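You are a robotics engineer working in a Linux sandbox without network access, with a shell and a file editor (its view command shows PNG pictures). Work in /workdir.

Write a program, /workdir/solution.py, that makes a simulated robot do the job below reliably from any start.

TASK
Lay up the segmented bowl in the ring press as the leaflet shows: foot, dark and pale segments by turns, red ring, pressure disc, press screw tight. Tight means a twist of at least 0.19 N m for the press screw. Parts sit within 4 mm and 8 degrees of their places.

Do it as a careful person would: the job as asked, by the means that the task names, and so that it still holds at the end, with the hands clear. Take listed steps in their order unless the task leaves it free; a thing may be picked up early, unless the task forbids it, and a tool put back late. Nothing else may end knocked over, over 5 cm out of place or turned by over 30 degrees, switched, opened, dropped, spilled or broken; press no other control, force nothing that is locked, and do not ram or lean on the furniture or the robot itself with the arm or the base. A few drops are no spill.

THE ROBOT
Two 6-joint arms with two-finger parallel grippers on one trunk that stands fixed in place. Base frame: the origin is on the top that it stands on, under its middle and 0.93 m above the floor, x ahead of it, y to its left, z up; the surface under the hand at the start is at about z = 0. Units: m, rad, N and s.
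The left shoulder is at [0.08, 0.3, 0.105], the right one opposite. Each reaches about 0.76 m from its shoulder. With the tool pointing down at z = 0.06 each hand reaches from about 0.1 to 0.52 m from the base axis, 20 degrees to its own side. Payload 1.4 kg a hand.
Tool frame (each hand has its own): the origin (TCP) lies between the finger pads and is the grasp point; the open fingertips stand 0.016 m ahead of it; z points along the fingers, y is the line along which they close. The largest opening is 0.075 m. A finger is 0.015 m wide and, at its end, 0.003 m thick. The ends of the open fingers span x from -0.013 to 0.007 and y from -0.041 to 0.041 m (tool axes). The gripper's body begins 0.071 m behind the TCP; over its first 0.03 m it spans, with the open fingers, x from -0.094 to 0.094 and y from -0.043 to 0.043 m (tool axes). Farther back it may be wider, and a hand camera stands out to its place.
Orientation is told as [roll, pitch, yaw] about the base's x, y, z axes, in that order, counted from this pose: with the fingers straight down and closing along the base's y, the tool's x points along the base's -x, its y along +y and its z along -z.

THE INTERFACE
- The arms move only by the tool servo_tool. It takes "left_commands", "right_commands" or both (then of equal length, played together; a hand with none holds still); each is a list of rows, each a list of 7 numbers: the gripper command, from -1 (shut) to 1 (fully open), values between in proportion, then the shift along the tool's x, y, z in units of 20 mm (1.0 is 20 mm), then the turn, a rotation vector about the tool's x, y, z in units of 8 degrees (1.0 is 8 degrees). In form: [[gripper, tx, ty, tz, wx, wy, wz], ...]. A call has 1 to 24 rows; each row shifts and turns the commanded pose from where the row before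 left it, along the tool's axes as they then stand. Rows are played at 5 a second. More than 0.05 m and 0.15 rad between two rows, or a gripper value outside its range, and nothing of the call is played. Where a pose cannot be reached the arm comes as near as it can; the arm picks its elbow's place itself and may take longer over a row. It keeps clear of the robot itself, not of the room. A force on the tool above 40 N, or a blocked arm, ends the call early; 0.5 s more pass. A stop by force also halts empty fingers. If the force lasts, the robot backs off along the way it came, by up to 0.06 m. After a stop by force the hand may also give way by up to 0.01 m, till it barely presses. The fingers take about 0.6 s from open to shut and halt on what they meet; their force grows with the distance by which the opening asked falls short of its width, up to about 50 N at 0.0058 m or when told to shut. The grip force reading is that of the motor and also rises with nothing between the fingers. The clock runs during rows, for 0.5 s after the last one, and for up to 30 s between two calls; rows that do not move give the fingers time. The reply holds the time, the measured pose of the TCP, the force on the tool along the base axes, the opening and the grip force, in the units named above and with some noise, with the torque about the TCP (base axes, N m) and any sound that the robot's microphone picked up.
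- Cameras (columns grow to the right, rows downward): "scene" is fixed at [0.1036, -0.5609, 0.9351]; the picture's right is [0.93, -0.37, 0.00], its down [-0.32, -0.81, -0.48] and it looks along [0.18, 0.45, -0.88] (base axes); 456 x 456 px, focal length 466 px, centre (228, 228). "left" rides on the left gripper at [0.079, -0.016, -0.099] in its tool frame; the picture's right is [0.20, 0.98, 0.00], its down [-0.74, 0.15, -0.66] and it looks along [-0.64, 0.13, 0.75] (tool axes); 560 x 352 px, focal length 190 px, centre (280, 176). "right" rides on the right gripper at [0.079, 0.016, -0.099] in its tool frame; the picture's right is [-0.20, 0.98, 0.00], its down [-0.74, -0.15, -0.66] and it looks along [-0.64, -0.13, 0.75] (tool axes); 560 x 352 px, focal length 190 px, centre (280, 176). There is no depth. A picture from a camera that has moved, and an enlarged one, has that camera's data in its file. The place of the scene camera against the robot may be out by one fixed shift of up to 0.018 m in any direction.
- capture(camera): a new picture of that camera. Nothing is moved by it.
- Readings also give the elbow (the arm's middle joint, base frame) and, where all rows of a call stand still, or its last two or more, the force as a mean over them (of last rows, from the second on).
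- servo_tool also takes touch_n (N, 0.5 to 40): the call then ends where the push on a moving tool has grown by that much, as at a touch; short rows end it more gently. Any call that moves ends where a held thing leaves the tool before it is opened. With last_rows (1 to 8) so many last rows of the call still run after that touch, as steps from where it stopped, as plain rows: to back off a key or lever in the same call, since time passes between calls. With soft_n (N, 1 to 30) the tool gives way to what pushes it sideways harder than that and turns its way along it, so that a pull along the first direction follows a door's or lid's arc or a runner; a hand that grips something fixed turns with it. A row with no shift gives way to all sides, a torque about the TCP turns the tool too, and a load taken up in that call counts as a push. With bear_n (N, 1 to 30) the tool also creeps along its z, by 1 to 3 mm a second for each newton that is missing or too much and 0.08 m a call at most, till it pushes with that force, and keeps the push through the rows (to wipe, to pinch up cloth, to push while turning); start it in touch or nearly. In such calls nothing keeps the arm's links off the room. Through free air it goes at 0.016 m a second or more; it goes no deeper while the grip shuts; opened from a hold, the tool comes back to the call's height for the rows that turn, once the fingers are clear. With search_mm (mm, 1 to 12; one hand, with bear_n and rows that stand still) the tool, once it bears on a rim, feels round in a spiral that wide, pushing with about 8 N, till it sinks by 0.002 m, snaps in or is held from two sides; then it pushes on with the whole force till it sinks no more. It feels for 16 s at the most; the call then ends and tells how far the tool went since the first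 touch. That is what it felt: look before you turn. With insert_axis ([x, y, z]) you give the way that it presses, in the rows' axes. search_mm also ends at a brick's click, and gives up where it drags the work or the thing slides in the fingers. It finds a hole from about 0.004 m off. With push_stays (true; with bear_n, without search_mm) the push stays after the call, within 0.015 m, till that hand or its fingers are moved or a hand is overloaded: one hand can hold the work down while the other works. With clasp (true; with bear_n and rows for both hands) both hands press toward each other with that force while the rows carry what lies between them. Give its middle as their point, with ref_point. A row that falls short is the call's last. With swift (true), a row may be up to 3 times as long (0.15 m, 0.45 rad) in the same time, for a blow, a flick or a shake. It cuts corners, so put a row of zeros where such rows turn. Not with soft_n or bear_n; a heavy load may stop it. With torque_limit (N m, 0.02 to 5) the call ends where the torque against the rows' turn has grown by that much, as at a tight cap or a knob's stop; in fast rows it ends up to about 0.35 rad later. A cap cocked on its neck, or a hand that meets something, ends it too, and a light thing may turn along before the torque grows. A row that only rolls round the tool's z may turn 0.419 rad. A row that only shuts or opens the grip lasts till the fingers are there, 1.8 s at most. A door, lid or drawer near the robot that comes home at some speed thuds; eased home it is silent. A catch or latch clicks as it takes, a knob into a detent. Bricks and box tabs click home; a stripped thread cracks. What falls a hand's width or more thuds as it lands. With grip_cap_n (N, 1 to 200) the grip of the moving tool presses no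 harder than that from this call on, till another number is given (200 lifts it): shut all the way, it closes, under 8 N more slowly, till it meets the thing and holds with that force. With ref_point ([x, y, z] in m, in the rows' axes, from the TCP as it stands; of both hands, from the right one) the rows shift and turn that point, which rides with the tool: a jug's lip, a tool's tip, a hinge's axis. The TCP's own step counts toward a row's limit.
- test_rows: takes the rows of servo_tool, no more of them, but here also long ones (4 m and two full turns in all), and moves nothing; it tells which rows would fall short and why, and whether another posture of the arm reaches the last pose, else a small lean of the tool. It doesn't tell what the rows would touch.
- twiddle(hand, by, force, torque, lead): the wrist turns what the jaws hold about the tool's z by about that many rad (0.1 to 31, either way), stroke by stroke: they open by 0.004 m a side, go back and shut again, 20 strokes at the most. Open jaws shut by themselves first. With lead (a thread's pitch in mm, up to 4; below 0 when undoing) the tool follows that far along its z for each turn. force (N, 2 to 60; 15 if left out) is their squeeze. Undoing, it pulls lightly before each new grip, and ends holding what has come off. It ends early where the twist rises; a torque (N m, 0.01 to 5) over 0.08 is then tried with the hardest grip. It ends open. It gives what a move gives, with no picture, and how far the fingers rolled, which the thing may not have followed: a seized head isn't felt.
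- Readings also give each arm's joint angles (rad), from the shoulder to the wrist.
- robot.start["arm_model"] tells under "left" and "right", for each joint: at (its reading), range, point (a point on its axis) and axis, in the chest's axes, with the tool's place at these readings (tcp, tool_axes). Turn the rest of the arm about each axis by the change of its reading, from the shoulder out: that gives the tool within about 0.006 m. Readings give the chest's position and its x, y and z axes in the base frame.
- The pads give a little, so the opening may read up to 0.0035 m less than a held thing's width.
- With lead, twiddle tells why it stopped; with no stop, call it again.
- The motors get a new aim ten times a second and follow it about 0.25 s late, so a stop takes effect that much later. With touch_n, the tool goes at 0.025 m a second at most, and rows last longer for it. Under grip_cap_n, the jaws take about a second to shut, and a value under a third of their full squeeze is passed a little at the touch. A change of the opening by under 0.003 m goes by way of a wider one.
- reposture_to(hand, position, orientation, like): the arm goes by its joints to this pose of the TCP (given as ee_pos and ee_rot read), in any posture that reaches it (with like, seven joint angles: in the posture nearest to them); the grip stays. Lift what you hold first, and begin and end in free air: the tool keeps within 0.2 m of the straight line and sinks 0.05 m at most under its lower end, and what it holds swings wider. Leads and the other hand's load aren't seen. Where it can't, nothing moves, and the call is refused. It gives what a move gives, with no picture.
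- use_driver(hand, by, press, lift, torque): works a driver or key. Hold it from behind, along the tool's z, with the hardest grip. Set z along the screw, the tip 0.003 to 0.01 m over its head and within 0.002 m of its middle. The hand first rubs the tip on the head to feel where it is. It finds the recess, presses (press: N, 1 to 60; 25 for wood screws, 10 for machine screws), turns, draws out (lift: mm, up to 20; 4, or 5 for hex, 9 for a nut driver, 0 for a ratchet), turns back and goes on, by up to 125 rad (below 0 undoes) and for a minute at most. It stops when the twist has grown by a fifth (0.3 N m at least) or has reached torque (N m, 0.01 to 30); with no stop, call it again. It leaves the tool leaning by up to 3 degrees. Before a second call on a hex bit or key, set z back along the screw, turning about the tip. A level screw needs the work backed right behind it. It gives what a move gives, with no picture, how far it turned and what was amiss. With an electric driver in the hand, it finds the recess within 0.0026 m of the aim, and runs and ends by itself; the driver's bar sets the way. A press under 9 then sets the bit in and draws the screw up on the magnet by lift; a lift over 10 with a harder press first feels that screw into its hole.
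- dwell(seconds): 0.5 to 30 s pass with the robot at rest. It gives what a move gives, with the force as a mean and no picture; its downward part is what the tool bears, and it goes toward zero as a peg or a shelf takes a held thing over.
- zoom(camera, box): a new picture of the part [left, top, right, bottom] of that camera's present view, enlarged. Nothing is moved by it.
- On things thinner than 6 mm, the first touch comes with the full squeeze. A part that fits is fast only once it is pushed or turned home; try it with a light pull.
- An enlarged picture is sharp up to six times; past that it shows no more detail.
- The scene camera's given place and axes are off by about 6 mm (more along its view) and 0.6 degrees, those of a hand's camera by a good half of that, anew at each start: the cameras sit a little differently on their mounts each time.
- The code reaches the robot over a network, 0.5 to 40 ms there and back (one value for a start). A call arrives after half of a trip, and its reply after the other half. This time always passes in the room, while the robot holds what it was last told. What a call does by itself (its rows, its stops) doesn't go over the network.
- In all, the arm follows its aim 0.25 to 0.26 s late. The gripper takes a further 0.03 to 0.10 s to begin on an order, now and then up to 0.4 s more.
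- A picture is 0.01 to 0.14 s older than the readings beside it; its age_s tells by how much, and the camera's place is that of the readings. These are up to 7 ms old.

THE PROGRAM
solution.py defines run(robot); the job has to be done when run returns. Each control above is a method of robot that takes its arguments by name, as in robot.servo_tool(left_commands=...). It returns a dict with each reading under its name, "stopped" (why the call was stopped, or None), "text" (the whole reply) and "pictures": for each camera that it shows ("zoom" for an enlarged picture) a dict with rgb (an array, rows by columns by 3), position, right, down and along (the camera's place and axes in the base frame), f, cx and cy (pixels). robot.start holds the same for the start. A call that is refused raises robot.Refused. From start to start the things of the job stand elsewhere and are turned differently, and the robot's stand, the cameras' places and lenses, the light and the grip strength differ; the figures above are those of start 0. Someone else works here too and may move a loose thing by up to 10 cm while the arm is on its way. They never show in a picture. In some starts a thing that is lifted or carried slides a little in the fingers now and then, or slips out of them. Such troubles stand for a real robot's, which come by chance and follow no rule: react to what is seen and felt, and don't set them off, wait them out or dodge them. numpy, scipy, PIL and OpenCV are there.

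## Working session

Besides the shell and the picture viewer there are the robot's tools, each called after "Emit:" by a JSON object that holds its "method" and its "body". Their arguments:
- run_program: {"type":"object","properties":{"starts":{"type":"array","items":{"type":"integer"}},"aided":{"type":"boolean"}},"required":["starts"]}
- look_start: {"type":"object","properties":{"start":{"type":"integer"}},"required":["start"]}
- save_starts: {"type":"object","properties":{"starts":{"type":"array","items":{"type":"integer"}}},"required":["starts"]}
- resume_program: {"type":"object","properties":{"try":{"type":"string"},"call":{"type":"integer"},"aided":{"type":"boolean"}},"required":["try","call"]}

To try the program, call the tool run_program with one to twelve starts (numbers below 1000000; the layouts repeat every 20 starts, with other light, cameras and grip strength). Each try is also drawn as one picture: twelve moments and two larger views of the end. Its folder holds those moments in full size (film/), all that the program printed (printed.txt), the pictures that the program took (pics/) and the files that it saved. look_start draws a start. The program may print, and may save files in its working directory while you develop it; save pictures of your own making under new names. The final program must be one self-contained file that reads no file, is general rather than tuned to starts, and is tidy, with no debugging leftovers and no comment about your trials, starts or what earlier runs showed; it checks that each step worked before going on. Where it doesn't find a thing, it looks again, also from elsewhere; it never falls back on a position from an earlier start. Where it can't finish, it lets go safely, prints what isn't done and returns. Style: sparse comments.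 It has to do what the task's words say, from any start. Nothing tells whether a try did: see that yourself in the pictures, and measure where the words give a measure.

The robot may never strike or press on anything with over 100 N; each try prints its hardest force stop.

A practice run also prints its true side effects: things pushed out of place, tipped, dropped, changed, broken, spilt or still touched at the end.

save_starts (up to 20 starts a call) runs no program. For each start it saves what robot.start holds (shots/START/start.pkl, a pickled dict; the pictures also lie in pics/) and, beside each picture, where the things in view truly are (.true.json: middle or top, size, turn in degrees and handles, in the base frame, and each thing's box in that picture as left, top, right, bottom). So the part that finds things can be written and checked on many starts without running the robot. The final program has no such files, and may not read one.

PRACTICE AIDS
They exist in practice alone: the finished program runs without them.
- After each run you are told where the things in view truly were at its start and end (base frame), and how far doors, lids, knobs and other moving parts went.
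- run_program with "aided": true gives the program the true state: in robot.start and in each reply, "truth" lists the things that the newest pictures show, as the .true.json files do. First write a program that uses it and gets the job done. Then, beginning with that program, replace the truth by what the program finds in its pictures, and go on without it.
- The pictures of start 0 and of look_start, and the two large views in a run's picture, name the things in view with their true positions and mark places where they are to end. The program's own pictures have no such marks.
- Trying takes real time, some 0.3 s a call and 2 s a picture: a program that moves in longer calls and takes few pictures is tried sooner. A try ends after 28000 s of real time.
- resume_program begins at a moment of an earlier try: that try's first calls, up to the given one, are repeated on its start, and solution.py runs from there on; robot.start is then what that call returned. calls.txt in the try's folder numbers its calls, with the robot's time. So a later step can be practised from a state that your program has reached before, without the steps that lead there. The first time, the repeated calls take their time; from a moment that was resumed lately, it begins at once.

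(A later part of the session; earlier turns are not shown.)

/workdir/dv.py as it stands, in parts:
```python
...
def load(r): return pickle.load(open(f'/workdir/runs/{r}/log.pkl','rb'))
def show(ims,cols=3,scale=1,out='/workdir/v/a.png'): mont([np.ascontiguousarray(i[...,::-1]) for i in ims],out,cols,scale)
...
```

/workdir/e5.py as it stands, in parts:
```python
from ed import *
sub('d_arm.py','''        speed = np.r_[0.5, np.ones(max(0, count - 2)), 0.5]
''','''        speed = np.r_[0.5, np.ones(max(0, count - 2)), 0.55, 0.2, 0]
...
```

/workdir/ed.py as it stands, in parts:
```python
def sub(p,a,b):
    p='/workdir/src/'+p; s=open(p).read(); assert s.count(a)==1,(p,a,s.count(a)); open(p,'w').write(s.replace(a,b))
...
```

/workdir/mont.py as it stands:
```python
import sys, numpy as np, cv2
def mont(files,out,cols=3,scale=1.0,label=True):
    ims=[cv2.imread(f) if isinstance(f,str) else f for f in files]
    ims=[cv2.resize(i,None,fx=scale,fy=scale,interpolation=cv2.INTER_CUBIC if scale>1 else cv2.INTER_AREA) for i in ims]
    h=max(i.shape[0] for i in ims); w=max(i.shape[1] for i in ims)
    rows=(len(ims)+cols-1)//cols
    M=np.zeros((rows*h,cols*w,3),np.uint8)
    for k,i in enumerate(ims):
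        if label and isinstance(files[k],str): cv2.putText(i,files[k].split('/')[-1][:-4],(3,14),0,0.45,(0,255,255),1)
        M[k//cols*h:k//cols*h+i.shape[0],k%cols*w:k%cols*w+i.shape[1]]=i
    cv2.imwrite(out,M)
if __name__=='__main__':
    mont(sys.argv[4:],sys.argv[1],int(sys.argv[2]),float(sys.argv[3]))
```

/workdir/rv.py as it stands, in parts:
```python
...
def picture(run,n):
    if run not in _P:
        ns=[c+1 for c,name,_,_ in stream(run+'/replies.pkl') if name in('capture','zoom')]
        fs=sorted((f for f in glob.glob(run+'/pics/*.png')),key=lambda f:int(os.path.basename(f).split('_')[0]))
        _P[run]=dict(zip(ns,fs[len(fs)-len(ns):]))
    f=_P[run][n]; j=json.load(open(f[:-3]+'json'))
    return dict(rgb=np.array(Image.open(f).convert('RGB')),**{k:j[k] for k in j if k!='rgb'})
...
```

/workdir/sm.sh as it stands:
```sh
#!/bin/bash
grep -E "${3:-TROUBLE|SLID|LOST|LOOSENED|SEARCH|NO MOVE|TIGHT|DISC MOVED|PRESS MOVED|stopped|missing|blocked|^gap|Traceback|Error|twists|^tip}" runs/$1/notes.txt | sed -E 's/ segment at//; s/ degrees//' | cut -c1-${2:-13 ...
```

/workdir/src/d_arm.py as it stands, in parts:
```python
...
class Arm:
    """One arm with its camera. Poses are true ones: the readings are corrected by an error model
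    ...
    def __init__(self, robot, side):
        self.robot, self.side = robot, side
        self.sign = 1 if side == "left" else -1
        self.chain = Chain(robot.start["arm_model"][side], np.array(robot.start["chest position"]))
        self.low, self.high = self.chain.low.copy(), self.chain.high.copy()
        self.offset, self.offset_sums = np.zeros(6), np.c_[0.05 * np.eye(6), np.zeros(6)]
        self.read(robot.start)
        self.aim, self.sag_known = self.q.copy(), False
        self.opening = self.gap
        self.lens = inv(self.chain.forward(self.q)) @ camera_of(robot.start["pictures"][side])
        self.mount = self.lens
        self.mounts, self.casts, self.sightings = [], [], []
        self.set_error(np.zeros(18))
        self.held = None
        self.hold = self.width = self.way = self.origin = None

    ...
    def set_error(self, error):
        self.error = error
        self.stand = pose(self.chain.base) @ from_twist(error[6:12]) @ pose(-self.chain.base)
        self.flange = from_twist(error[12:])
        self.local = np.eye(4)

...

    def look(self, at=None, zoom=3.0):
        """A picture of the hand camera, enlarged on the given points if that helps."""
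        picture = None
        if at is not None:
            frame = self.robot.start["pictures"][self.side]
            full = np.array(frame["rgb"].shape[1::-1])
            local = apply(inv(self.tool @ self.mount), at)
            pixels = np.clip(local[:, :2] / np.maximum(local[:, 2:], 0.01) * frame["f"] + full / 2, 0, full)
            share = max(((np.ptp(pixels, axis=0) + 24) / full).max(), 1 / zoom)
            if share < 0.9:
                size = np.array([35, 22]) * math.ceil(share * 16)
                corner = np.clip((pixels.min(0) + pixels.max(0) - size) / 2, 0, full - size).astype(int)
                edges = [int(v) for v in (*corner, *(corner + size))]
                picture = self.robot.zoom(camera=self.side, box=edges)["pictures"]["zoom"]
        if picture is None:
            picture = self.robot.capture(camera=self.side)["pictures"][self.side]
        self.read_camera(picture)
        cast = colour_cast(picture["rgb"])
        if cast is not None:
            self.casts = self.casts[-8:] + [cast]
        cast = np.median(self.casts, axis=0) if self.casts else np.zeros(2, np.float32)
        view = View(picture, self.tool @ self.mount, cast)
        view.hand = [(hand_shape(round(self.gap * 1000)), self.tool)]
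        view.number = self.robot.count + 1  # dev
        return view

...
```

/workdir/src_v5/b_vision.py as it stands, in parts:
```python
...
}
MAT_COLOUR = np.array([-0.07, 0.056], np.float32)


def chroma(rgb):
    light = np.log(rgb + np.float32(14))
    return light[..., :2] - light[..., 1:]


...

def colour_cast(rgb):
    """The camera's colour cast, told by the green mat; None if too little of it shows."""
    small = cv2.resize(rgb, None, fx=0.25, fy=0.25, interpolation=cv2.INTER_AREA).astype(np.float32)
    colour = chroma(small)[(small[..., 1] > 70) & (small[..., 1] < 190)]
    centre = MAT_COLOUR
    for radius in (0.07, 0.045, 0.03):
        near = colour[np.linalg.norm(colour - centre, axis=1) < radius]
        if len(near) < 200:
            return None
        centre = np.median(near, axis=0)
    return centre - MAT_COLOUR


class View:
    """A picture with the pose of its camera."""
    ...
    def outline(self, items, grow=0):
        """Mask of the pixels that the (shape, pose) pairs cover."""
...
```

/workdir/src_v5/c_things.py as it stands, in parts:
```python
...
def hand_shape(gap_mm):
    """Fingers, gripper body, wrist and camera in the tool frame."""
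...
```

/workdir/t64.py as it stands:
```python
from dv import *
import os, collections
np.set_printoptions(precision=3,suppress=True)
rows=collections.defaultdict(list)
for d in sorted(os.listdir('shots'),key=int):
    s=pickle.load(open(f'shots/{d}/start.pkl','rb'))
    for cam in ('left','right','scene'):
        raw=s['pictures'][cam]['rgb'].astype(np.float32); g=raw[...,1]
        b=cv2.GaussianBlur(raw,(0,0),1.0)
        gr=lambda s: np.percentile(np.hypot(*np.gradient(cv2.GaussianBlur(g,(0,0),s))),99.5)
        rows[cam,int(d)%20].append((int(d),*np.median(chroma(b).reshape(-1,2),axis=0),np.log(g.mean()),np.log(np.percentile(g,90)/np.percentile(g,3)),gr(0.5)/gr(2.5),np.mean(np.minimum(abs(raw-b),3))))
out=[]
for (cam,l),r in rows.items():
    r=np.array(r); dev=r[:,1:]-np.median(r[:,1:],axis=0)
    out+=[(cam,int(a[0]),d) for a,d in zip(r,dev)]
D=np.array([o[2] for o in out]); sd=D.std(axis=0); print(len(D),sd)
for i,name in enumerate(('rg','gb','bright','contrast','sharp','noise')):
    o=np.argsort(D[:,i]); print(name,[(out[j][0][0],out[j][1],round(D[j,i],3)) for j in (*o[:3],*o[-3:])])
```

```bash
cd /workdir; sed -n 175,357p src/b_vision.py
```

```text
        rows[:, 13] *= other.material == self.material
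        self.samples = np.vstack([self.samples, rows])
        for hull in other.hulls:
            self.solid(apply(T, hull))
        return self

    def skin(self):
        """Points along the edges of the solids."""
        points = [self.corners]
        for hull in self.hulls:
            for i, j in {tuple(sorted(pair)) for face in ConvexHull(hull).simplices for pair in zip(face, face[[1, 2, 0]])}:
                count = int(norm(hull[i] - hull[j]) / 0.009)
                points.append(np.linspace(hull[i], hull[j], count + 2)[1:-1])
        points = np.vstack(points)
        return points[np.unique((points / 0.003).round(), axis=0, return_index=True)[1]]

    def distance(self, points):
        """Least distance of the points (in the shape's frame) from the solids; negative inside."""
        low, high = self.corners.min(axis=0) - FAR, self.corners.max(axis=0) + FAR
        points = points[((points > low) & (points < high)).all(axis=1)]
        if not len(points):
            return FAR
        return min((points @ planes[:, :3].T + planes[:, 3]).max(axis=1).min() for planes in self.solids)

    def hides(self, eye, points, grow):
        """Which of the points (in the shape's frame) are hidden from the eye."""
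        hidden = np.zeros(len(points), bool)
        for planes in self.solids:
            at_eye = planes[:, :3] @ eye + planes[:, 3] - grow
            at_point = points @ planes[:, :3].T + planes[:, 3] - grow
            cross = at_eye / (at_eye - at_point + 1e-12)
            enter = np.where(at_eye > 0, np.where(at_point > 0, 2, cross), 0).max(axis=1)
            leave = np.where((at_eye <= 0) & (at_point > 0), cross, 1).min(axis=1)
            hidden |= enter < leave
        return hidden


def clearance(shape, T, items):
    """Least distance of a shape from the (shape, pose) pairs, up to FAR."""
    least = FAR
    for other, U in items:
        between = inv(U) @ T
        corners = apply(between, shape.corners)
        if (corners.min(0) < other.corners.max(0) + least).all() and (corners.max(0) > other.corners.min(0) - least).all():
            least = min(least, other.distance(apply(between, shape.skin)),
                        shape.distance(apply(inv(between), other.skin)))
    return least


def lowest(shape, T):
    return apply(T, shape.corners)[:, 2].min()


def hidden_by(view, points, others, grow=0.0007):
    """Which points are hidden by the hand or by other (shape, pose) pairs."""
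    hidden = np.zeros(len(points), bool)
    for shape, T in [*view.hand, *others]:
        back = inv(T)
        hidden |= shape.hides(apply(back, view.camera[:3, 3]), apply(back, points), grow)
    return hidden


class Edges:
    """The edges found in a picture near those that a shape at a given pose would show."""

    def __init__(self, view, shape, T, others, reach):
        eye = apply(inv(T), view.camera[:3, 3])
        rows = shape.samples
        sight = unit(eye - rows[:, :3])
        facing = np.c_[(sight * rows[:, 6:9]).sum(1), (sight * rows[:, 9:12]).sum(1)]
        outline = (facing > 0).sum(1) == 1
        crease = (facing > 0.13).all(1) & (rows[:, 12] == 0)
        to_camera = inv(view.camera) @ T
        local = apply(to_camera, rows[:, :3])
        keep = (outline | crease) & view.inside(view.pixels(local), 4) & (local[:, 2] > 0.02)
        keep[keep] = ~hidden_by(view, apply(T, rows[keep, :3]), others)
        if len(shape.solids) > 1:
            keep[keep] = ~shape.hides(eye, rows[keep, :3], -0.0004)
        rows, local, outline = rows[keep], local[keep], outline[keep]
        self.count = len(rows)
        if self.count < 8:
            self.count = 0
            return
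        self.points, self.outline, self.reach = rows[:, :3], outline, reach
        self.pixels = view.pixels(local)
        R = to_camera[:3, :3]
        tangent = unit(view.pixels(local + 1e-4 * rows[:, 3:6] @ R.T) - self.pixels)
        outward = view.pixels(local + 1e-4 * (rows[:, 6:9] + rows[:, 9:12]) @ R.T) - self.pixels
        normal = tangent[:, ::-1] * (1, -1)
        self.normal = normal * np.where((normal * outward).sum(1) < 0, -1, 1)[:, None]
        pull = np.c_[self.normal, -(self.normal * local[:, :2]).sum(1) / local[:, 2]] * view.f / local[:, 2:]
        pull = pull @ R
        self.slope = np.c_[pull, np.cross(self.points, pull)]

        steps = np.arange(-reach - 3, reach + 4)
        line = self.pixels[:, None] + steps[None, :, None] * self.normal[:, None]
        profile = sum(view.sample(line + k * tangent[:, None]) for k in (-1.5, 0, 1.5)) / 3
        contrast = np.linalg.norm(profile[:, 2:] - profile[:, :-2], axis=2)
        before, here, after = contrast[:, 1:-3], contrast[:, 2:-2], contrast[:, 3:-1]
        relative = here / (profile[:, 3:-3].mean(2) + 40)
        self.weight = np.where((here > before) & (here >= after), relative ** 2 / (relative ** 2 + 0.07 ** 2), 0)
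        self.offset = steps[3:-3] + np.clip(0.5 * (after - before) / (2 * here - before - after + 1e-6), -0.5, 0.5)
        if shape.material:
            like = view.likeness(profile, shape.material) ** 0.3
            inner, outer = np.maximum(like[:, :-6], like[:, 1:-5]), like[:, 6:]
            fits = np.where(outline[:, None], inner * (1 - 0.35 * outer), 0.7 * np.minimum(inner, outer))
            self.weight = self.weight * np.where(rows[:, 13:] > 0, 0.12 + 0.88 * fits, 0.8)

    def support(self, shifts, width):
        """Each sample's best evidence near the given shift, and where that lies."""
        near = self.weight * np.exp(-0.5 * ((self.offset - shifts[:, None]) / width) ** 2)
        best = near.argmax(axis=1)
        index = np.arange(self.count)
        return near[index, best], self.offset[index, best]

    def search(self, mean, root, tries=1500):
        """The pose change, drawn from the prior, that puts most samples on edges."""
        table = cv2.GaussianBlur(cv2.dilate(self.weight.astype(np.float32), np.ones((1, 3))), (5, 1), 1.0)
        table = np.pad(table, ((0, 0), (1, 1)))
        some = np.arange(0, self.count, max(1, self.count // 90))
        gain = (self.slope[some] @ root).astype(np.float32)
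        start = (self.slope[some] @ mean + self.reach + 1.5).astype(np.float32)
        rng = np.random.default_rng(0)
        draws = rng.standard_normal((tries, 6), np.float32)
        draws[0] = 0
        for spread in (0.4, 0.15, None):
            cell = np.clip(draws @ gain.T + start, 0, table.shape[1] - 1).astype(int)
            score = table[some, cell].mean(axis=1) - 0.002 * (draws ** 2).sum(axis=1)
            best = draws[np.argsort(-score)[:12]]
            if spread:
                draws = np.repeat(best, tries // 24, axis=0)
                draws = np.vstack([best, draws + spread * rng.standard_normal(draws.shape, np.float32)])
        return mean + root @ best[0]


def twist_of(T):
    return np.r_[T[:3, 3], rotvec(T)]


def from_twist(twist):
    return pose(twist[:3], rot(twist[3:]))


def spread(shifts, turns, axes=np.eye(3)):
    """Root of a pose covariance: deviations along (mm) and about (degrees) the given axes."""
    root = np.zeros((6, 6))
    root[:3, :3] = axes * (np.ones(3) * shifts * 1e-3)
    root[3:, 3:] = axes * (np.ones(3) * turns * DEG)
    return root


class Fit:
    """Pose of a shape in a picture, from a guess with a spread (in the shape's frame).

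    `score` is the mean evidence of the edge samples, `cover` the share of them that lie on an edge.
    """

    def __init__(self, view, shape, guess, root, others=(), reaches=(12, 5, 3), start=None):
        self.T = guess if start is None else start
        self.score = self.cover = 0.0
        self.count = 0
        self.covariance = root @ root.T
        prior = np.linalg.inv(self.covariance)
        for stage, reach in enumerate(reaches):
            edges = Edges(view, shape, self.T, others, reach)
            if not edges.count:
                self.score = self.cover = self.count = 0
                return
            home = twist_of(inv(self.T) @ guess)
            step = np.zeros(6)
            if reach > 6:
                step = edges.search(home if stage == 0 and start is None else step, root / (1 + 2 * stage))
            gain = min(1.0, 120 / edges.count) * 2.0
            for width in (2.0, 1.4, 1.0, 0.8) if reach > 3 else (1.0, 0.8, 0.7):
                weight, target = edges.support(edges.slope @ step, width)
                weighted = edges.slope.T * (weight * gain)
                information = weighted @ edges.slope + prior
                step = np.linalg.solve(information, weighted @ target + prior @ home)
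            self.T = self.T @ from_twist(step)
        weight, _ = edges.support(edges.slope @ step, 0.9)
        self.score, self.cover, self.count = float(weight.mean()), float((weight > 0.15).mean()), edges.count
        self.covariance = np.linalg.inv(information)
```

```bash
cd /workdir; cp -r src src_v6; cat > e1.py <<'EOF'
from ed import *
sub('b_vision.py','''MAT_COLOUR = np.array([-0.07, 0.056], np.float32)
''','''MAT_COLOUR = np.array([-0.07, 0.056], np.float32)
GRIPPER_COLOUR = np.array([0.019, 0.021], np.float32)
''')
sub('b_vision.py','''def colour_cast(rgb):
    """The camera's colour cast, told by the green mat; None if too little of it shows."""''','''def colour_cast(rgb, guess):
    """The camera's colour cast, told by the green mat; None if too little of it shows."""''')
sub('b_vision.py','''    centre = MAT_COLOUR
''','''    centre = MAT_COLOUR + guess
''')
sub('d_arm.py','''        self.mounts, self.casts, self.sightings = [], [], []
        self.set_error(np.zeros(18))
''','''        self.mounts, self.sightings = [], []
        self.set_error(np.zeros(18))
        self.casts = [self.gripper_cast(robot.start["pictures"][side])]
''')
sub('d_arm.py','''        cast = colour_cast(picture["rgb"])
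        if cast is not None:
            self.casts = self.casts[-8:] + [cast]
        cast = np.median(self.casts, axis=0) if self.casts else np.zeros(2, np.float32)
        view = View(picture, self.tool @ self.mount, cast)
''','''        cast = colour_cast(picture["rgb"], self.casts[0])
        if cast is not None:
            self.casts = self.casts[:1] + self.casts[1:][-7:] + [cast]
        view = View(picture, self.tool @ self.mount, np.median(self.casts, axis=0))
''')
sub('d_arm.py','''    def look(self, at=None, zoom=3.0):''','''    def gripper_cast(self, picture):
        """The camera's colour cast, roughly, told by the grey gripper."""
        view = View(picture, self.mount, 0)
        gripper = view.outline([(hand_shape(round(self.gap * 1000)), np.eye(4))], -4)
        return np.median(chroma(view.rgb[gripper]), axis=0) - GRIPPER_COLOUR

    def look(self, at=None, zoom=3.0):''')
EOF
python e1.py; python build.py; grep -n "colour_cast" *.py src/*.py | grep -v solution | head
```

```text
2357 lines
e1.py:6:sub('b_vision.py','''def colour_cast(rgb):
e1.py:7:    """The camera's colour cast, told by the green mat; None if too little of it shows."""''','''def colour_cast(rgb, guess):
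e1.py:18:sub('d_arm.py','''        cast = colour_cast(picture["rgb"])
e1.py:23:''','''        cast = colour_cast(picture["rgb"], self.casts[0])
t11.py:24:    V=[View(e['pic'],camera_of(e['pic']),colour_cast(e['pic']['rgb'])) for e in E]
t12.py:8:        v=View(e['pic'],camera_of(e['pic']),colour_cast(e['pic']['rgb'])); best=None
t14.py:29:                c=colour_cast(e['pic']['rgb'])
t4.py:6:    for h in ('left','right'): print(h,[ (colour_cast(e['pic']['rgb'])*1000).round().astype(int).tolist() if colour_cast(e['pic']['rgb']) is not None else None for e in L if e.get('hand')==h][::2])
t4.py:9:        v=View(e['pic'],camera_of(e['pic']),colour_cast(e['pic']['rgb']))
t5.py:13:        p=d['pictures'][c]; cast=colour_cast(p['rgb'])
```

Emit:
{"method": "save_starts", "body": {"starts": [1080,1081,1082,1083,1084,1085,1086,1087,1088,1089,1090,1091,1092,1093,1094,1095,1096,1097,1098,1099]}}

```text
shots/1080: start.pkl, pics/000_scene.true.json, pics/000_right.true.json, pics/000_left.true.json
shots/1081: start.pkl, pics/000_scene.true.json, pics/000_right.true.json, pics/000_left.true.json
shots/1082: start.pkl, pics/000_scene.true.json, pics/000_right.true.json, pics/000_left.true.json
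shots/1083: start.pkl, pics/000_scene.true.json, pics/000_right.true.json, pics/000_left.true.json
shots/1084: start.pkl, pics/000_scene.true.json, pics/000_right.true.json, pics/000_left.true.json
shots/1085: start.pkl, pics/000_scene.true.json, pics/000_right.true.json, pics/000_left.true.json
shots/1086: start.pkl, pics/000_scene.true.json, pics/000_right.true.json, pics/000_left.true.json
shots/1087: start.pkl, pics/000_scene.true.json, pics/000_right.true.json, pics/000_left.true.json
shots/1088: start.pkl, pics/000_scene.true.json, pics/000_right.true.json, pics/000_left.true.json
shots/1089: start.pkl, pics/000_scene.true.json, pics/000_right.true.json, pics/000_left.true.json
shots/1090: start.pkl, pics/000_scene.true.json, pics/000_right.true.json, pics/000_left.true.json
shots/1091: start.pkl, pics/000_scene.true.json, pics/000_right.true.json, pics/000_left.true.json
shots/1092: start.pkl, pics/000_scene.true.json, pics/000_right.true.json, pics/000_left.true.json
shots/1093: start.pkl, pics/000_scene.true.json, pics/000_right.true.json, pics/000_left.true.json
shots/1094: start.pkl, pics/000_scene.true.json, pics/000_right.true.json, pics/000_left.true.json
shots/1095: start.pkl, pics/000_scene.true.json, pics/000_right.true.json, pics/000_left.true.json
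shots/1096: start.pkl, pics/000_scene.true.json, pics/000_right.true.json, pics/000_left.true.json
shots/1097: start.pkl, pics/000_scene.true.json, pics/000_right.true.json, pics/000_left.true.json
shots/1098: start.pkl, pics/000_scene.true.json, pics/000_right.true.json, pics/000_left.true.json
shots/1099: start.pkl, pics/000_scene.true.json, pics/000_right.true.json, pics/000_left.true.json
```

Emit:
{"method": "save_starts", "body": {"starts": [1100,1101,1102,1103,1104,1105,1106,1107,1108,1109,1110,1111,1112,1113,1114,1115,1116,1117,1118,1119]}}

```text
shots/1100: start.pkl, pics/000_scene.true.json, pics/000_right.true.json, pics/000_left.true.json
shots/1101: start.pkl, pics/000_scene.true.json, pics/000_right.true.json, pics/000_left.true.json
shots/1102: start.pkl, pics/000_scene.true.json, pics/000_right.true.json, pics/000_left.true.json
shots/1103: start.pkl, pics/000_scene.true.json, pics/000_right.true.json, pics/000_left.true.json
shots/1104: start.pkl, pics/000_scene.true.json, pics/000_right.true.json, pics/000_left.true.json
shots/1105: start.pkl, pics/000_scene.true.json, pics/000_right.true.json, pics/000_left.true.json
shots/1106: start.pkl, pics/000_scene.true.json, pics/000_right.true.json, pics/000_left.true.json
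shots/1107: start.pkl, pics/000_scene.true.json, pics/000_right.true.json, pics/000_left.true.json
shots/1108: start.pkl, pics/000_scene.true.json, pics/000_right.true.json, pics/000_left.true.json
shots/1109: start.pkl, pics/000_scene.true.json, pics/000_right.true.json, pics/000_left.true.json
shots/1110: start.pkl, pics/000_scene.true.json, pics/000_right.true.json, pics/000_left.true.json
shots/1111: start.pkl, pics/000_scene.true.json, pics/000_right.true.json, pics/000_left.true.json
shots/1112: start.pkl, pics/000_scene.true.json, pics/000_right.true.json, pics/000_left.true.json
shots/1113: start.pkl, pics/000_scene.true.json, pics/000_right.true.json, pics/000_left.true.json
shots/1114: start.pkl, pics/000_scene.true.json, pics/000_right.true.json, pics/000_left.true.json
shots/1115: start.pkl, pics/000_scene.true.json, pics/000_right.true.json, pics/000_left.true.json
shots/1116: start.pkl, pics/000_scene.true.json, pics/000_right.true.json, pics/000_left.true.json
shots/1117: start.pkl, pics/000_scene.true.json, pics/000_right.true.json, pics/000_left.true.json
shots/1118: start.pkl, pics/000_scene.true.json, pics/000_right.true.json, pics/000_left.true.json
shots/1119: start.pkl, pics/000_scene.true.json, pics/000_right.true.json, pics/000_left.true.json
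```

Emit:
{"method": "save_starts", "body": {"starts": [1120,1121,1122,1123,1124,1125,1126,1127,1128,1129,1130,1131,1132,1133,1134,1135,1136,1137,1138,1139]}}

```text
shots/1120: start.pkl, pics/000_scene.true.json, pics/000_right.true.json, pics/000_left.true.json
shots/1121: start.pkl, pics/000_scene.true.json, pics/000_right.true.json, pics/000_left.true.json
shots/1122: start.pkl, pics/000_scene.true.json, pics/000_right.true.json, pics/000_left.true.json
shots/1123: start.pkl, pics/000_scene.true.json, pics/000_right.true.json, pics/000_left.true.json
shots/1124: start.pkl, pics/000_scene.true.json, pics/000_right.true.json, pics/000_left.true.json
shots/1125: start.pkl, pics/000_scene.true.json, pics/000_right.true.json, pics/000_left.true.json
shots/1126: start.pkl, pics/000_scene.true.json, pics/000_right.true.json, pics/000_left.true.json
shots/1127: start.pkl, pics/000_scene.true.json, pics/000_right.true.json, pics/000_left.true.json
shots/1128: start.pkl, pics/000_scene.true.json, pics/000_right.true.json, pics/000_left.true.json
shots/1129: start.pkl, pics/000_scene.true.json, pics/000_right.true.json, pics/000_left.true.json
shots/1130: start.pkl, pics/000_scene.true.json, pics/000_right.true.json, pics/000_left.true.json
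shots/1131: start.pkl, pics/000_scene.true.json, pics/000_right.true.json, pics/000_left.true.json
shots/1132: start.pkl, pics/000_scene.true.json, pics/000_right.true.json, pics/000_left.true.json
shots/1133: start.pkl, pics/000_scene.true.json, pics/000_right.true.json, pics/000_left.true.json
shots/1134: start.pkl, pics/000_scene.true.json, pics/000_right.true.json, pics/000_left.true.json
shots/1135: start.pkl, pics/000_scene.true.json, pics/000_right.true.json, pics/000_left.true.json
shots/1136: start.pkl, pics/000_scene.true.json, pics/000_right.true.json, pics/000_left.true.json
shots/1137: start.pkl, pics/000_scene.true.json, pics/000_right.true.json, pics/000_left.true.json
shots/1138: start.pkl, pics/000_scene.true.json, pics/000_right.true.json, pics/000_left.true.json
shots/1139: start.pkl, pics/000_scene.true.json, pics/000_right.true.json, pics/000_left.true.json
```

Emit:
{"method": "save_starts", "body": {"starts": [1140,1141,1142,1143,1144,1145,1146,1147,1148,1149,1150,1151,1152,1153,1154,1155,1156,1157,1158,1159]}}

```text
shots/1140: start.pkl, pics/000_scene.true.json, pics/000_right.true.json, pics/000_left.true.json
shots/1141: start.pkl, pics/000_scene.true.json, pics/000_right.true.json, pics/000_left.true.json
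shots/1142: start.pkl, pics/000_scene.true.json, pics/000_right.true.json, pics/000_left.true.json
shots/1143: start.pkl, pics/000_scene.true.json, pics/000_right.true.json, pics/000_left.true.json
shots/1144: start.pkl, pics/000_scene.true.json, pics/000_right.true.json, pics/000_left.true.json
shots/1145: start.pkl, pics/000_scene.true.json, pics/000_right.true.json, pics/000_left.true.json
shots/1146: start.pkl, pics/000_scene.true.json, pics/000_right.true.json, pics/000_left.true.json
shots/1147: start.pkl, pics/000_scene.true.json, pics/000_right.true.json, pics/000_left.true.json
shots/1148: start.pkl, pics/000_scene.true.json, pics/000_right.true.json, pics/000_left.true.json
shots/1149: start.pkl, pics/000_scene.true.json, pics/000_right.true.json, pics/000_left.true.json
shots/1150: start.pkl, pics/000_scene.true.json, pics/000_right.true.json, pics/000_left.true.json
shots/1151: start.pkl, pics/000_scene.true.json, pics/000_right.true.json, pics/000_left.true.json
shots/1152: start.pkl, pics/000_scene.true.json, pics/000_right.true.json, pics/000_left.true.json
shots/1153: start.pkl, pics/000_scene.true.json, pics/000_right.true.json, pics/000_left.true.json
shots/1154: start.pkl, pics/000_scene.true.json, pics/000_right.true.json, pics/000_left.true.json
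shots/1155: start.pkl, pics/000_scene.true.json, pics/000_right.true.json, pics/000_left.true.json
shots/1156: start.pkl, pics/000_scene.true.json, pics/000_right.true.json, pics/000_left.true.json
shots/1157: start.pkl, pics/000_scene.true.json, pics/000_right.true.json, pics/000_left.true.json
shots/1158: start.pkl, pics/000_scene.true.json, pics/000_right.true.json, pics/000_left.true.json
shots/1159: start.pkl, pics/000_scene.true.json, pics/000_right.true.json, pics/000_left.true.json
```

Emit:
{"method": "save_starts", "body": {"starts": [1160,1161,1162,1163,1164,1165,1166,1167,1168,1169,1170,1171,1172,1173,1174,1175,1176,1177,1178,1179]}}

```text
shots/1160: start.pkl, pics/000_scene.true.json, pics/000_right.true.json, pics/000_left.true.json
shots/1161: start.pkl, pics/000_scene.true.json, pics/000_right.true.json, pics/000_left.true.json
shots/1162: start.pkl, pics/000_scene.true.json, pics/000_right.true.json, pics/000_left.true.json
shots/1163: start.pkl, pics/000_scene.true.json, pics/000_right.true.json, pics/000_left.true.json
shots/1164: start.pkl, pics/000_scene.true.json, pics/000_right.true.json, pics/000_left.true.json
shots/1165: start.pkl, pics/000_scene.true.json, pics/000_right.true.json, pics/000_left.true.json
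shots/1166: start.pkl, pics/000_scene.true.json, pics/000_right.true.json, pics/000_left.true.json
shots/1167: start.pkl, pics/000_scene.true.json, pics/000_right.true.json, pics/000_left.true.json
shots/1168: start.pkl, pics/000_scene.true.json, pics/000_right.true.json, pics/000_left.true.json
shots/1169: start.pkl, pics/000_scene.true.json, pics/000_right.true.json, pics/000_left.true.json
shots/1170: start.pkl, pics/000_scene.true.json, pics/000_right.true.json, pics/000_left.true.json
shots/1171: start.pkl, pics/000_scene.true.json, pics/000_right.true.json, pics/000_left.true.json
shots/1172: start.pkl, pics/000_scene.true.json, pics/000_right.true.json, pics/000_left.true.json
shots/1173: start.pkl, pics/000_scene.true.json, pics/000_right.true.json, pics/000_left.true.json
shots/1174: start.pkl, pics/000_scene.true.json, pics/000_right.true.json, pics/000_left.true.json
shots/1175: start.pkl, pics/000_scene.true.json, pics/000_right.true.json, pics/000_left.true.json
shots/1176: start.pkl, pics/000_scene.true.json, pics/000_right.true.json, pics/000_left.true.json
shots/1177: start.pkl, pics/000_scene.true.json, pics/000_right.true.json, pics/000_left.true.json
shots/1178: start.pkl, pics/000_scene.true.json, pics/000_right.true.json, pics/000_left.true.json
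shots/1179: start.pkl, pics/000_scene.true.json, pics/000_right.true.json, pics/000_left.true.json
```

```bash
cd /workdir; python t64.py | sed 's/np.float64//g'
```

```text
600 [0.025 0.02  0.077 0.095 0.371 0.127]
rg [('s', 1064, (-0.086)), ('s', 1037, (-0.082)), ('l', 1151, (-0.068)), ('s', 1146, (0.079)), ('s', 1058, (0.081)), ('l', 1171, (0.188))]
gb [('s', 1064, (-0.063)), ('r', 1043, (-0.062)), ('l', 14, (-0.056)), ('l', 1173, (0.067)), ('r', 1063, (0.073)), ('l', 1171, (0.106))]
bright [('r', 1179, (-0.27)), ('l', 1028, (-0.229)), ('r', 1075, (-0.216)), ('s', 1160, (0.209)), ('s', 9, (0.272)), ('r', 1176, (0.363))]
contrast [('s', 1041, (-0.448)), ('s', 1131, (-0.42)), ('s', 1121, (-0.408)), ('s', 1040, (0.38)), ('s', 1139, (0.382)), ('s', 1064, (0.392))]
sharp [('s', 1085, (-1.008)), ('r', 1022, (-0.975)), ('l', 1102, (-0.971)), ('s', 1072, (0.85)), ('s', 1009, (0.885)), ('l', 1097, (0.929))]
noise [('l', 1102, (-0.38)), ('l', 1052, (-0.313)), ('r', 1083, (-0.299)), ('l', 1054, (0.33)), ('l', 1074, (0.331)), ('l', 1167, (0.366))]
```

```bash
cd /workdir; cat > t65.py <<'EOF'
from dv import *
np.set_printoptions(precision=3,suppress=True)
class Rb: pass
ims=[]
for d,side in ((1171,'left'),(1176,'right'),(1179,'right'),(1102,'left')):
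    r=Rb(); r.start=pickle.load(open(f'shots/{d}/start.pkl','rb')); a=Arm(r,side); p=r.start['pictures'][side]
    v=View(p,a.mount,0); g=v.outline([(hand_shape(75),np.eye(4))],-4)
    print(d,side,a.casts,colour_cast(p['rgb'],a.casts[0]),np.median(v.rgb[g],axis=0),(p['rgb']==255).mean(axis=(0,1)))
    ims.append(p['rgb'].copy())
show(ims,2,1)
EOF
python t65.py; ./sm.sh 025_start71 150
```

```text
1171 left [array([0.207, 0.109], dtype=float32)] [0.205 0.107] [75.688 57.927 49.691] [0.018 0.    0.   ]
1176 right [array([-0.02 , -0.024], dtype=float32)] [-0.019 -0.023] [103.324 102.86   98.73 ] [0.118 0.1   0.086]
1179 right [array([ 0.016, -0.005], dtype=float32)] [ 0.01  -0.011] [48.489 46.311 44.795] [0. 0. 0.]
1102 left [array([ 0.004, -0.019], dtype=float32)] [ 0.006 -0.021] [59.458 58.208 58.379] [0. 0. 0.]
press [355.4 -5.0 42.0 0.0 0.0 0.8] missing () 20
TROUBLE 103 the part is not where it was
SLID 117 0.708 [-1.3 0.3 2.7 -0.0 -1.1 -0.1]
SLID 153 0.649 [-1.4 -1.1 -1.6 -0.9 2.5 1.3]
TROUBLE 308 no room for the fingers
TROUBLE 356 something is in the way
TROUBLE 391 something is in the way
SLID 395 0.783 [-1.7 -0.3 1.7 1.3 1.9 1.4]
TROUBLE 424 something is in the way
SLID 516 0.858 [1.2 0.1 1.9 -0.9 0.3 0.2]
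SLID 632 0.865 [-2.2 0.2 0.8 -0.2 1.0 -0.1]
SLID 758 0.562 [-2.1 -0.2 -1.3 -1.7 0.1 1.0]
DISC MOVED
tip [5.1 0.7 -0.6 0.2 -1.4 -0.1]
tip [4.8 -0.3 -0.5 -0.1 -1.8 0.6]
tip [4.8 1.5 -0.5 0.3 -1.1 0.2]
tip [2.4 -0.7 -0.4 -0.0 -1.8 -0.3]
tip [8.1 1.2 -0.5 0.2 -1.5 -0.2]
TROUBLE 794 the screw does not go in
TROUBLE 812 the part is not where it was
TROUBLE 820 the part is not where it was
tip [0.4 -0.8 -6.8 0.1 -0.3 -0.0]
tip [0.7 -0.2 -3.9 -0.7 -0.6 -0.4]
stopped left stopped in row 3 (left hand): the torque grew by the amount asked; the ()
twists (0.47 0.32 0.4 0.42 0.42 0.45 0.63)
```

View /workdir/v/a.png

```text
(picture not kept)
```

```bash
cd /workdir; sed -n 302,402p src/g_job.py
```

```text
    # ------------------------------------------------------------ laying up

    def goals(self, place):
        T = self.scene.press @ place.T
        return [T @ turn(z=angle) for angle in np.arange(0, 2 * math.pi - 1e-6, place.kind.period)]

    def steer(self, arm, target, within, rounds=2, **options):
        """Brings the held part to a pose by sight, to within the given distances along its axes. Returns the miss."""
        for _ in range(rounds):
            self.look_at_hold(arm, True)
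            note("steer", millis(inv(target) @ arm.held.T))  # dev
            for tries in range(5):
                miss = twist_of(inv(target) @ arm.held.T)
                if miss[2] > 0.007:
                    raise Trouble("something is in the way")
                if (abs(miss[:3]) < within).all() and norm(miss[3:]) < 1.5 * DEG:
                    break
                self.carry(arm, target, 0.004, **options)
            note("   tries", tries, millis(inv(target) @ arm.held.T))  # dev
            if tries == 0:
                break
        return twist_of(inv(target) @ arm.held.T)

    def over_place(self, arm, place, offset):
        """Takes the held part over its place. Returns the pose in which it is to be laid."""
        found = self.planner.best_goal(arm, arm.held, self.goals(place), inv(arm.hold), arm.width, 0.5 * DEG)
        if not found:
            raise Trouble("the part cannot be laid as it is held")
        self.travel_over(arm, found[0] @ pose(offset) @ inv(arm.hold), 0.015)
        self.check_grip(arm)
        if not self.look_at_hold(arm, True):
            self.rise(arm, 0.03)
            if not self.look_at_hold(arm, True):
                raise Trouble("the press cannot be made out")
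        return min(self.goals(place), key=lambda T: norm(rotvec(inv(T) @ found[0])))

    def lower_foot(self, arm, goal, attempt):
        """Tilted, the near side of the foot's bore dips beside the bush and is then pushed up to it."""
        away = unit(np.r_[goal[:2, 3] - arm.chain.base[:2], 0])

        def at(out, up, tilt):
            return pose(goal[:3, 3] + away * out + UP * up, rot(np.cross(away, UP) * tilt * DEG) @ goal[:3, :3])

        self.carry(arm, at(-0.0027, 0.008, 6))
        self.steer(arm, at(-0.0027, 0.008, 6), (0.0007, 0.0007, 0.0015))
        for stage in ((-0.0027, 0.0025, 6), (0.004, 0.0015, 6), (0.001, -0.002, 0)):
            self.carry(arm, at(*stage), 0.002, learn=0)
            note("   nest", millis(inv(at(0, 0, 0)) @ arm.held.T), away @ (arm.held.T - goal)[:3, 3] * 1000)  # dev

    def lower_segment(self, arm, goal, attempt):
        """A segment comes in from outside, above the fence or pin, so that it wedges in between its neighbours."""
        out, goal = WAY_IN[arm.held.kind], goal @ shift(-LEEWAY)
        if not attempt:
            self.carry(arm, goal @ shift(0, out, 0.030))
            miss = self.steer(arm, goal @ shift(0, out, 0.030), (0.001, 0.0015, 0.003), 1)
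            if abs(miss[0]) > 0.003 or abs(miss[1]) > 0.005:
                raise Trouble("the hand does not come to rest over the place")
        self.carry(arm, goal @ shift(0, out, 0.0095), 0.005)
        self.steer(arm, goal @ shift(0, out, 0.0095), (0.001, 0.002, 0.0015), 1)
        inward = -0.001 * attempt
        self.carry(arm, goal @ shift(0, inward, 0.0095), 0.003, learn=0)
        self.steer(arm, goal @ shift(0, inward, 0.0095), (0.001, 0.0008, 0.002), 1, learn=0)
        self.carry(arm, goal @ shift(0, inward, -0.0015), 0.003, learn=0)
        push = np.array([0, inward])
        for _ in range(3):
            miss = twist_of(inv(goal) @ arm.held.T)
            if miss[2] > 0.0025 or norm(miss[:2]) < 0.0015:
                return
            note("   slide", miss[:3] * 1000)  # dev
            push = np.clip(push - 0.8 * miss[:2], -0.005, 0.005)
            self.carry(arm, goal @ shift(*push, 0.0003), 0.002, learn=0)

    def lower_disc(self, arm, goal, attempt):
        self.carry(arm, goal @ shift(z=0.004))
        self.steer(arm, goal @ shift(z=0.004), (0.0006, 0.0006, 0.0015))
        self.carry(arm, goal @ shift(z=-0.001), 0.003, learn=0)

    def lay(self, arm, place):
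        part, kind = arm.held, place.kind
        goal = self.over_place(arm, place, (0, WAY_IN.get(kind, 0.0), 0.030))
        lower = {FOOT: self.lower_foot, DISC: self.lower_disc}.get(kind, self.lower_segment)
        for attempt in range(5):
            lower(arm, goal, attempt)
            self.look_at_hold(arm, True)
            miss = twist_of(inv(goal) @ part.T)
            note("seat", millis(inv(goal) @ part.T), arm.force)  # dev
            if miss[2] < 0.0025 and norm(miss[:2]) < (0.0012 if kind is DISC else 0.0022) + 0.0002 * attempt:
                break
            self.carry(arm, shift(z=0.0095 - miss[2]) @ part.T, 0.004)
        else:
            raise Trouble("the part does not go into its place")
        part.goal, place.part = place, part
        self.release(arm, arm.width + 0.007)
        self.inspect(arm)

    def measure(self, view, place):
        """How far the part in a place is off (shift and turn), or None if the picture does not show that."""
        part, others = place.part, self.scene.items(but=[place.part])
        goal = min(self.goals(place), key=lambda T: norm(rotvec(inv(T) @ part.T)))
        level = pose((*part.T[:2, 3], goal[2, 3]), rot(UP * yaw_of(part.T)))
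```

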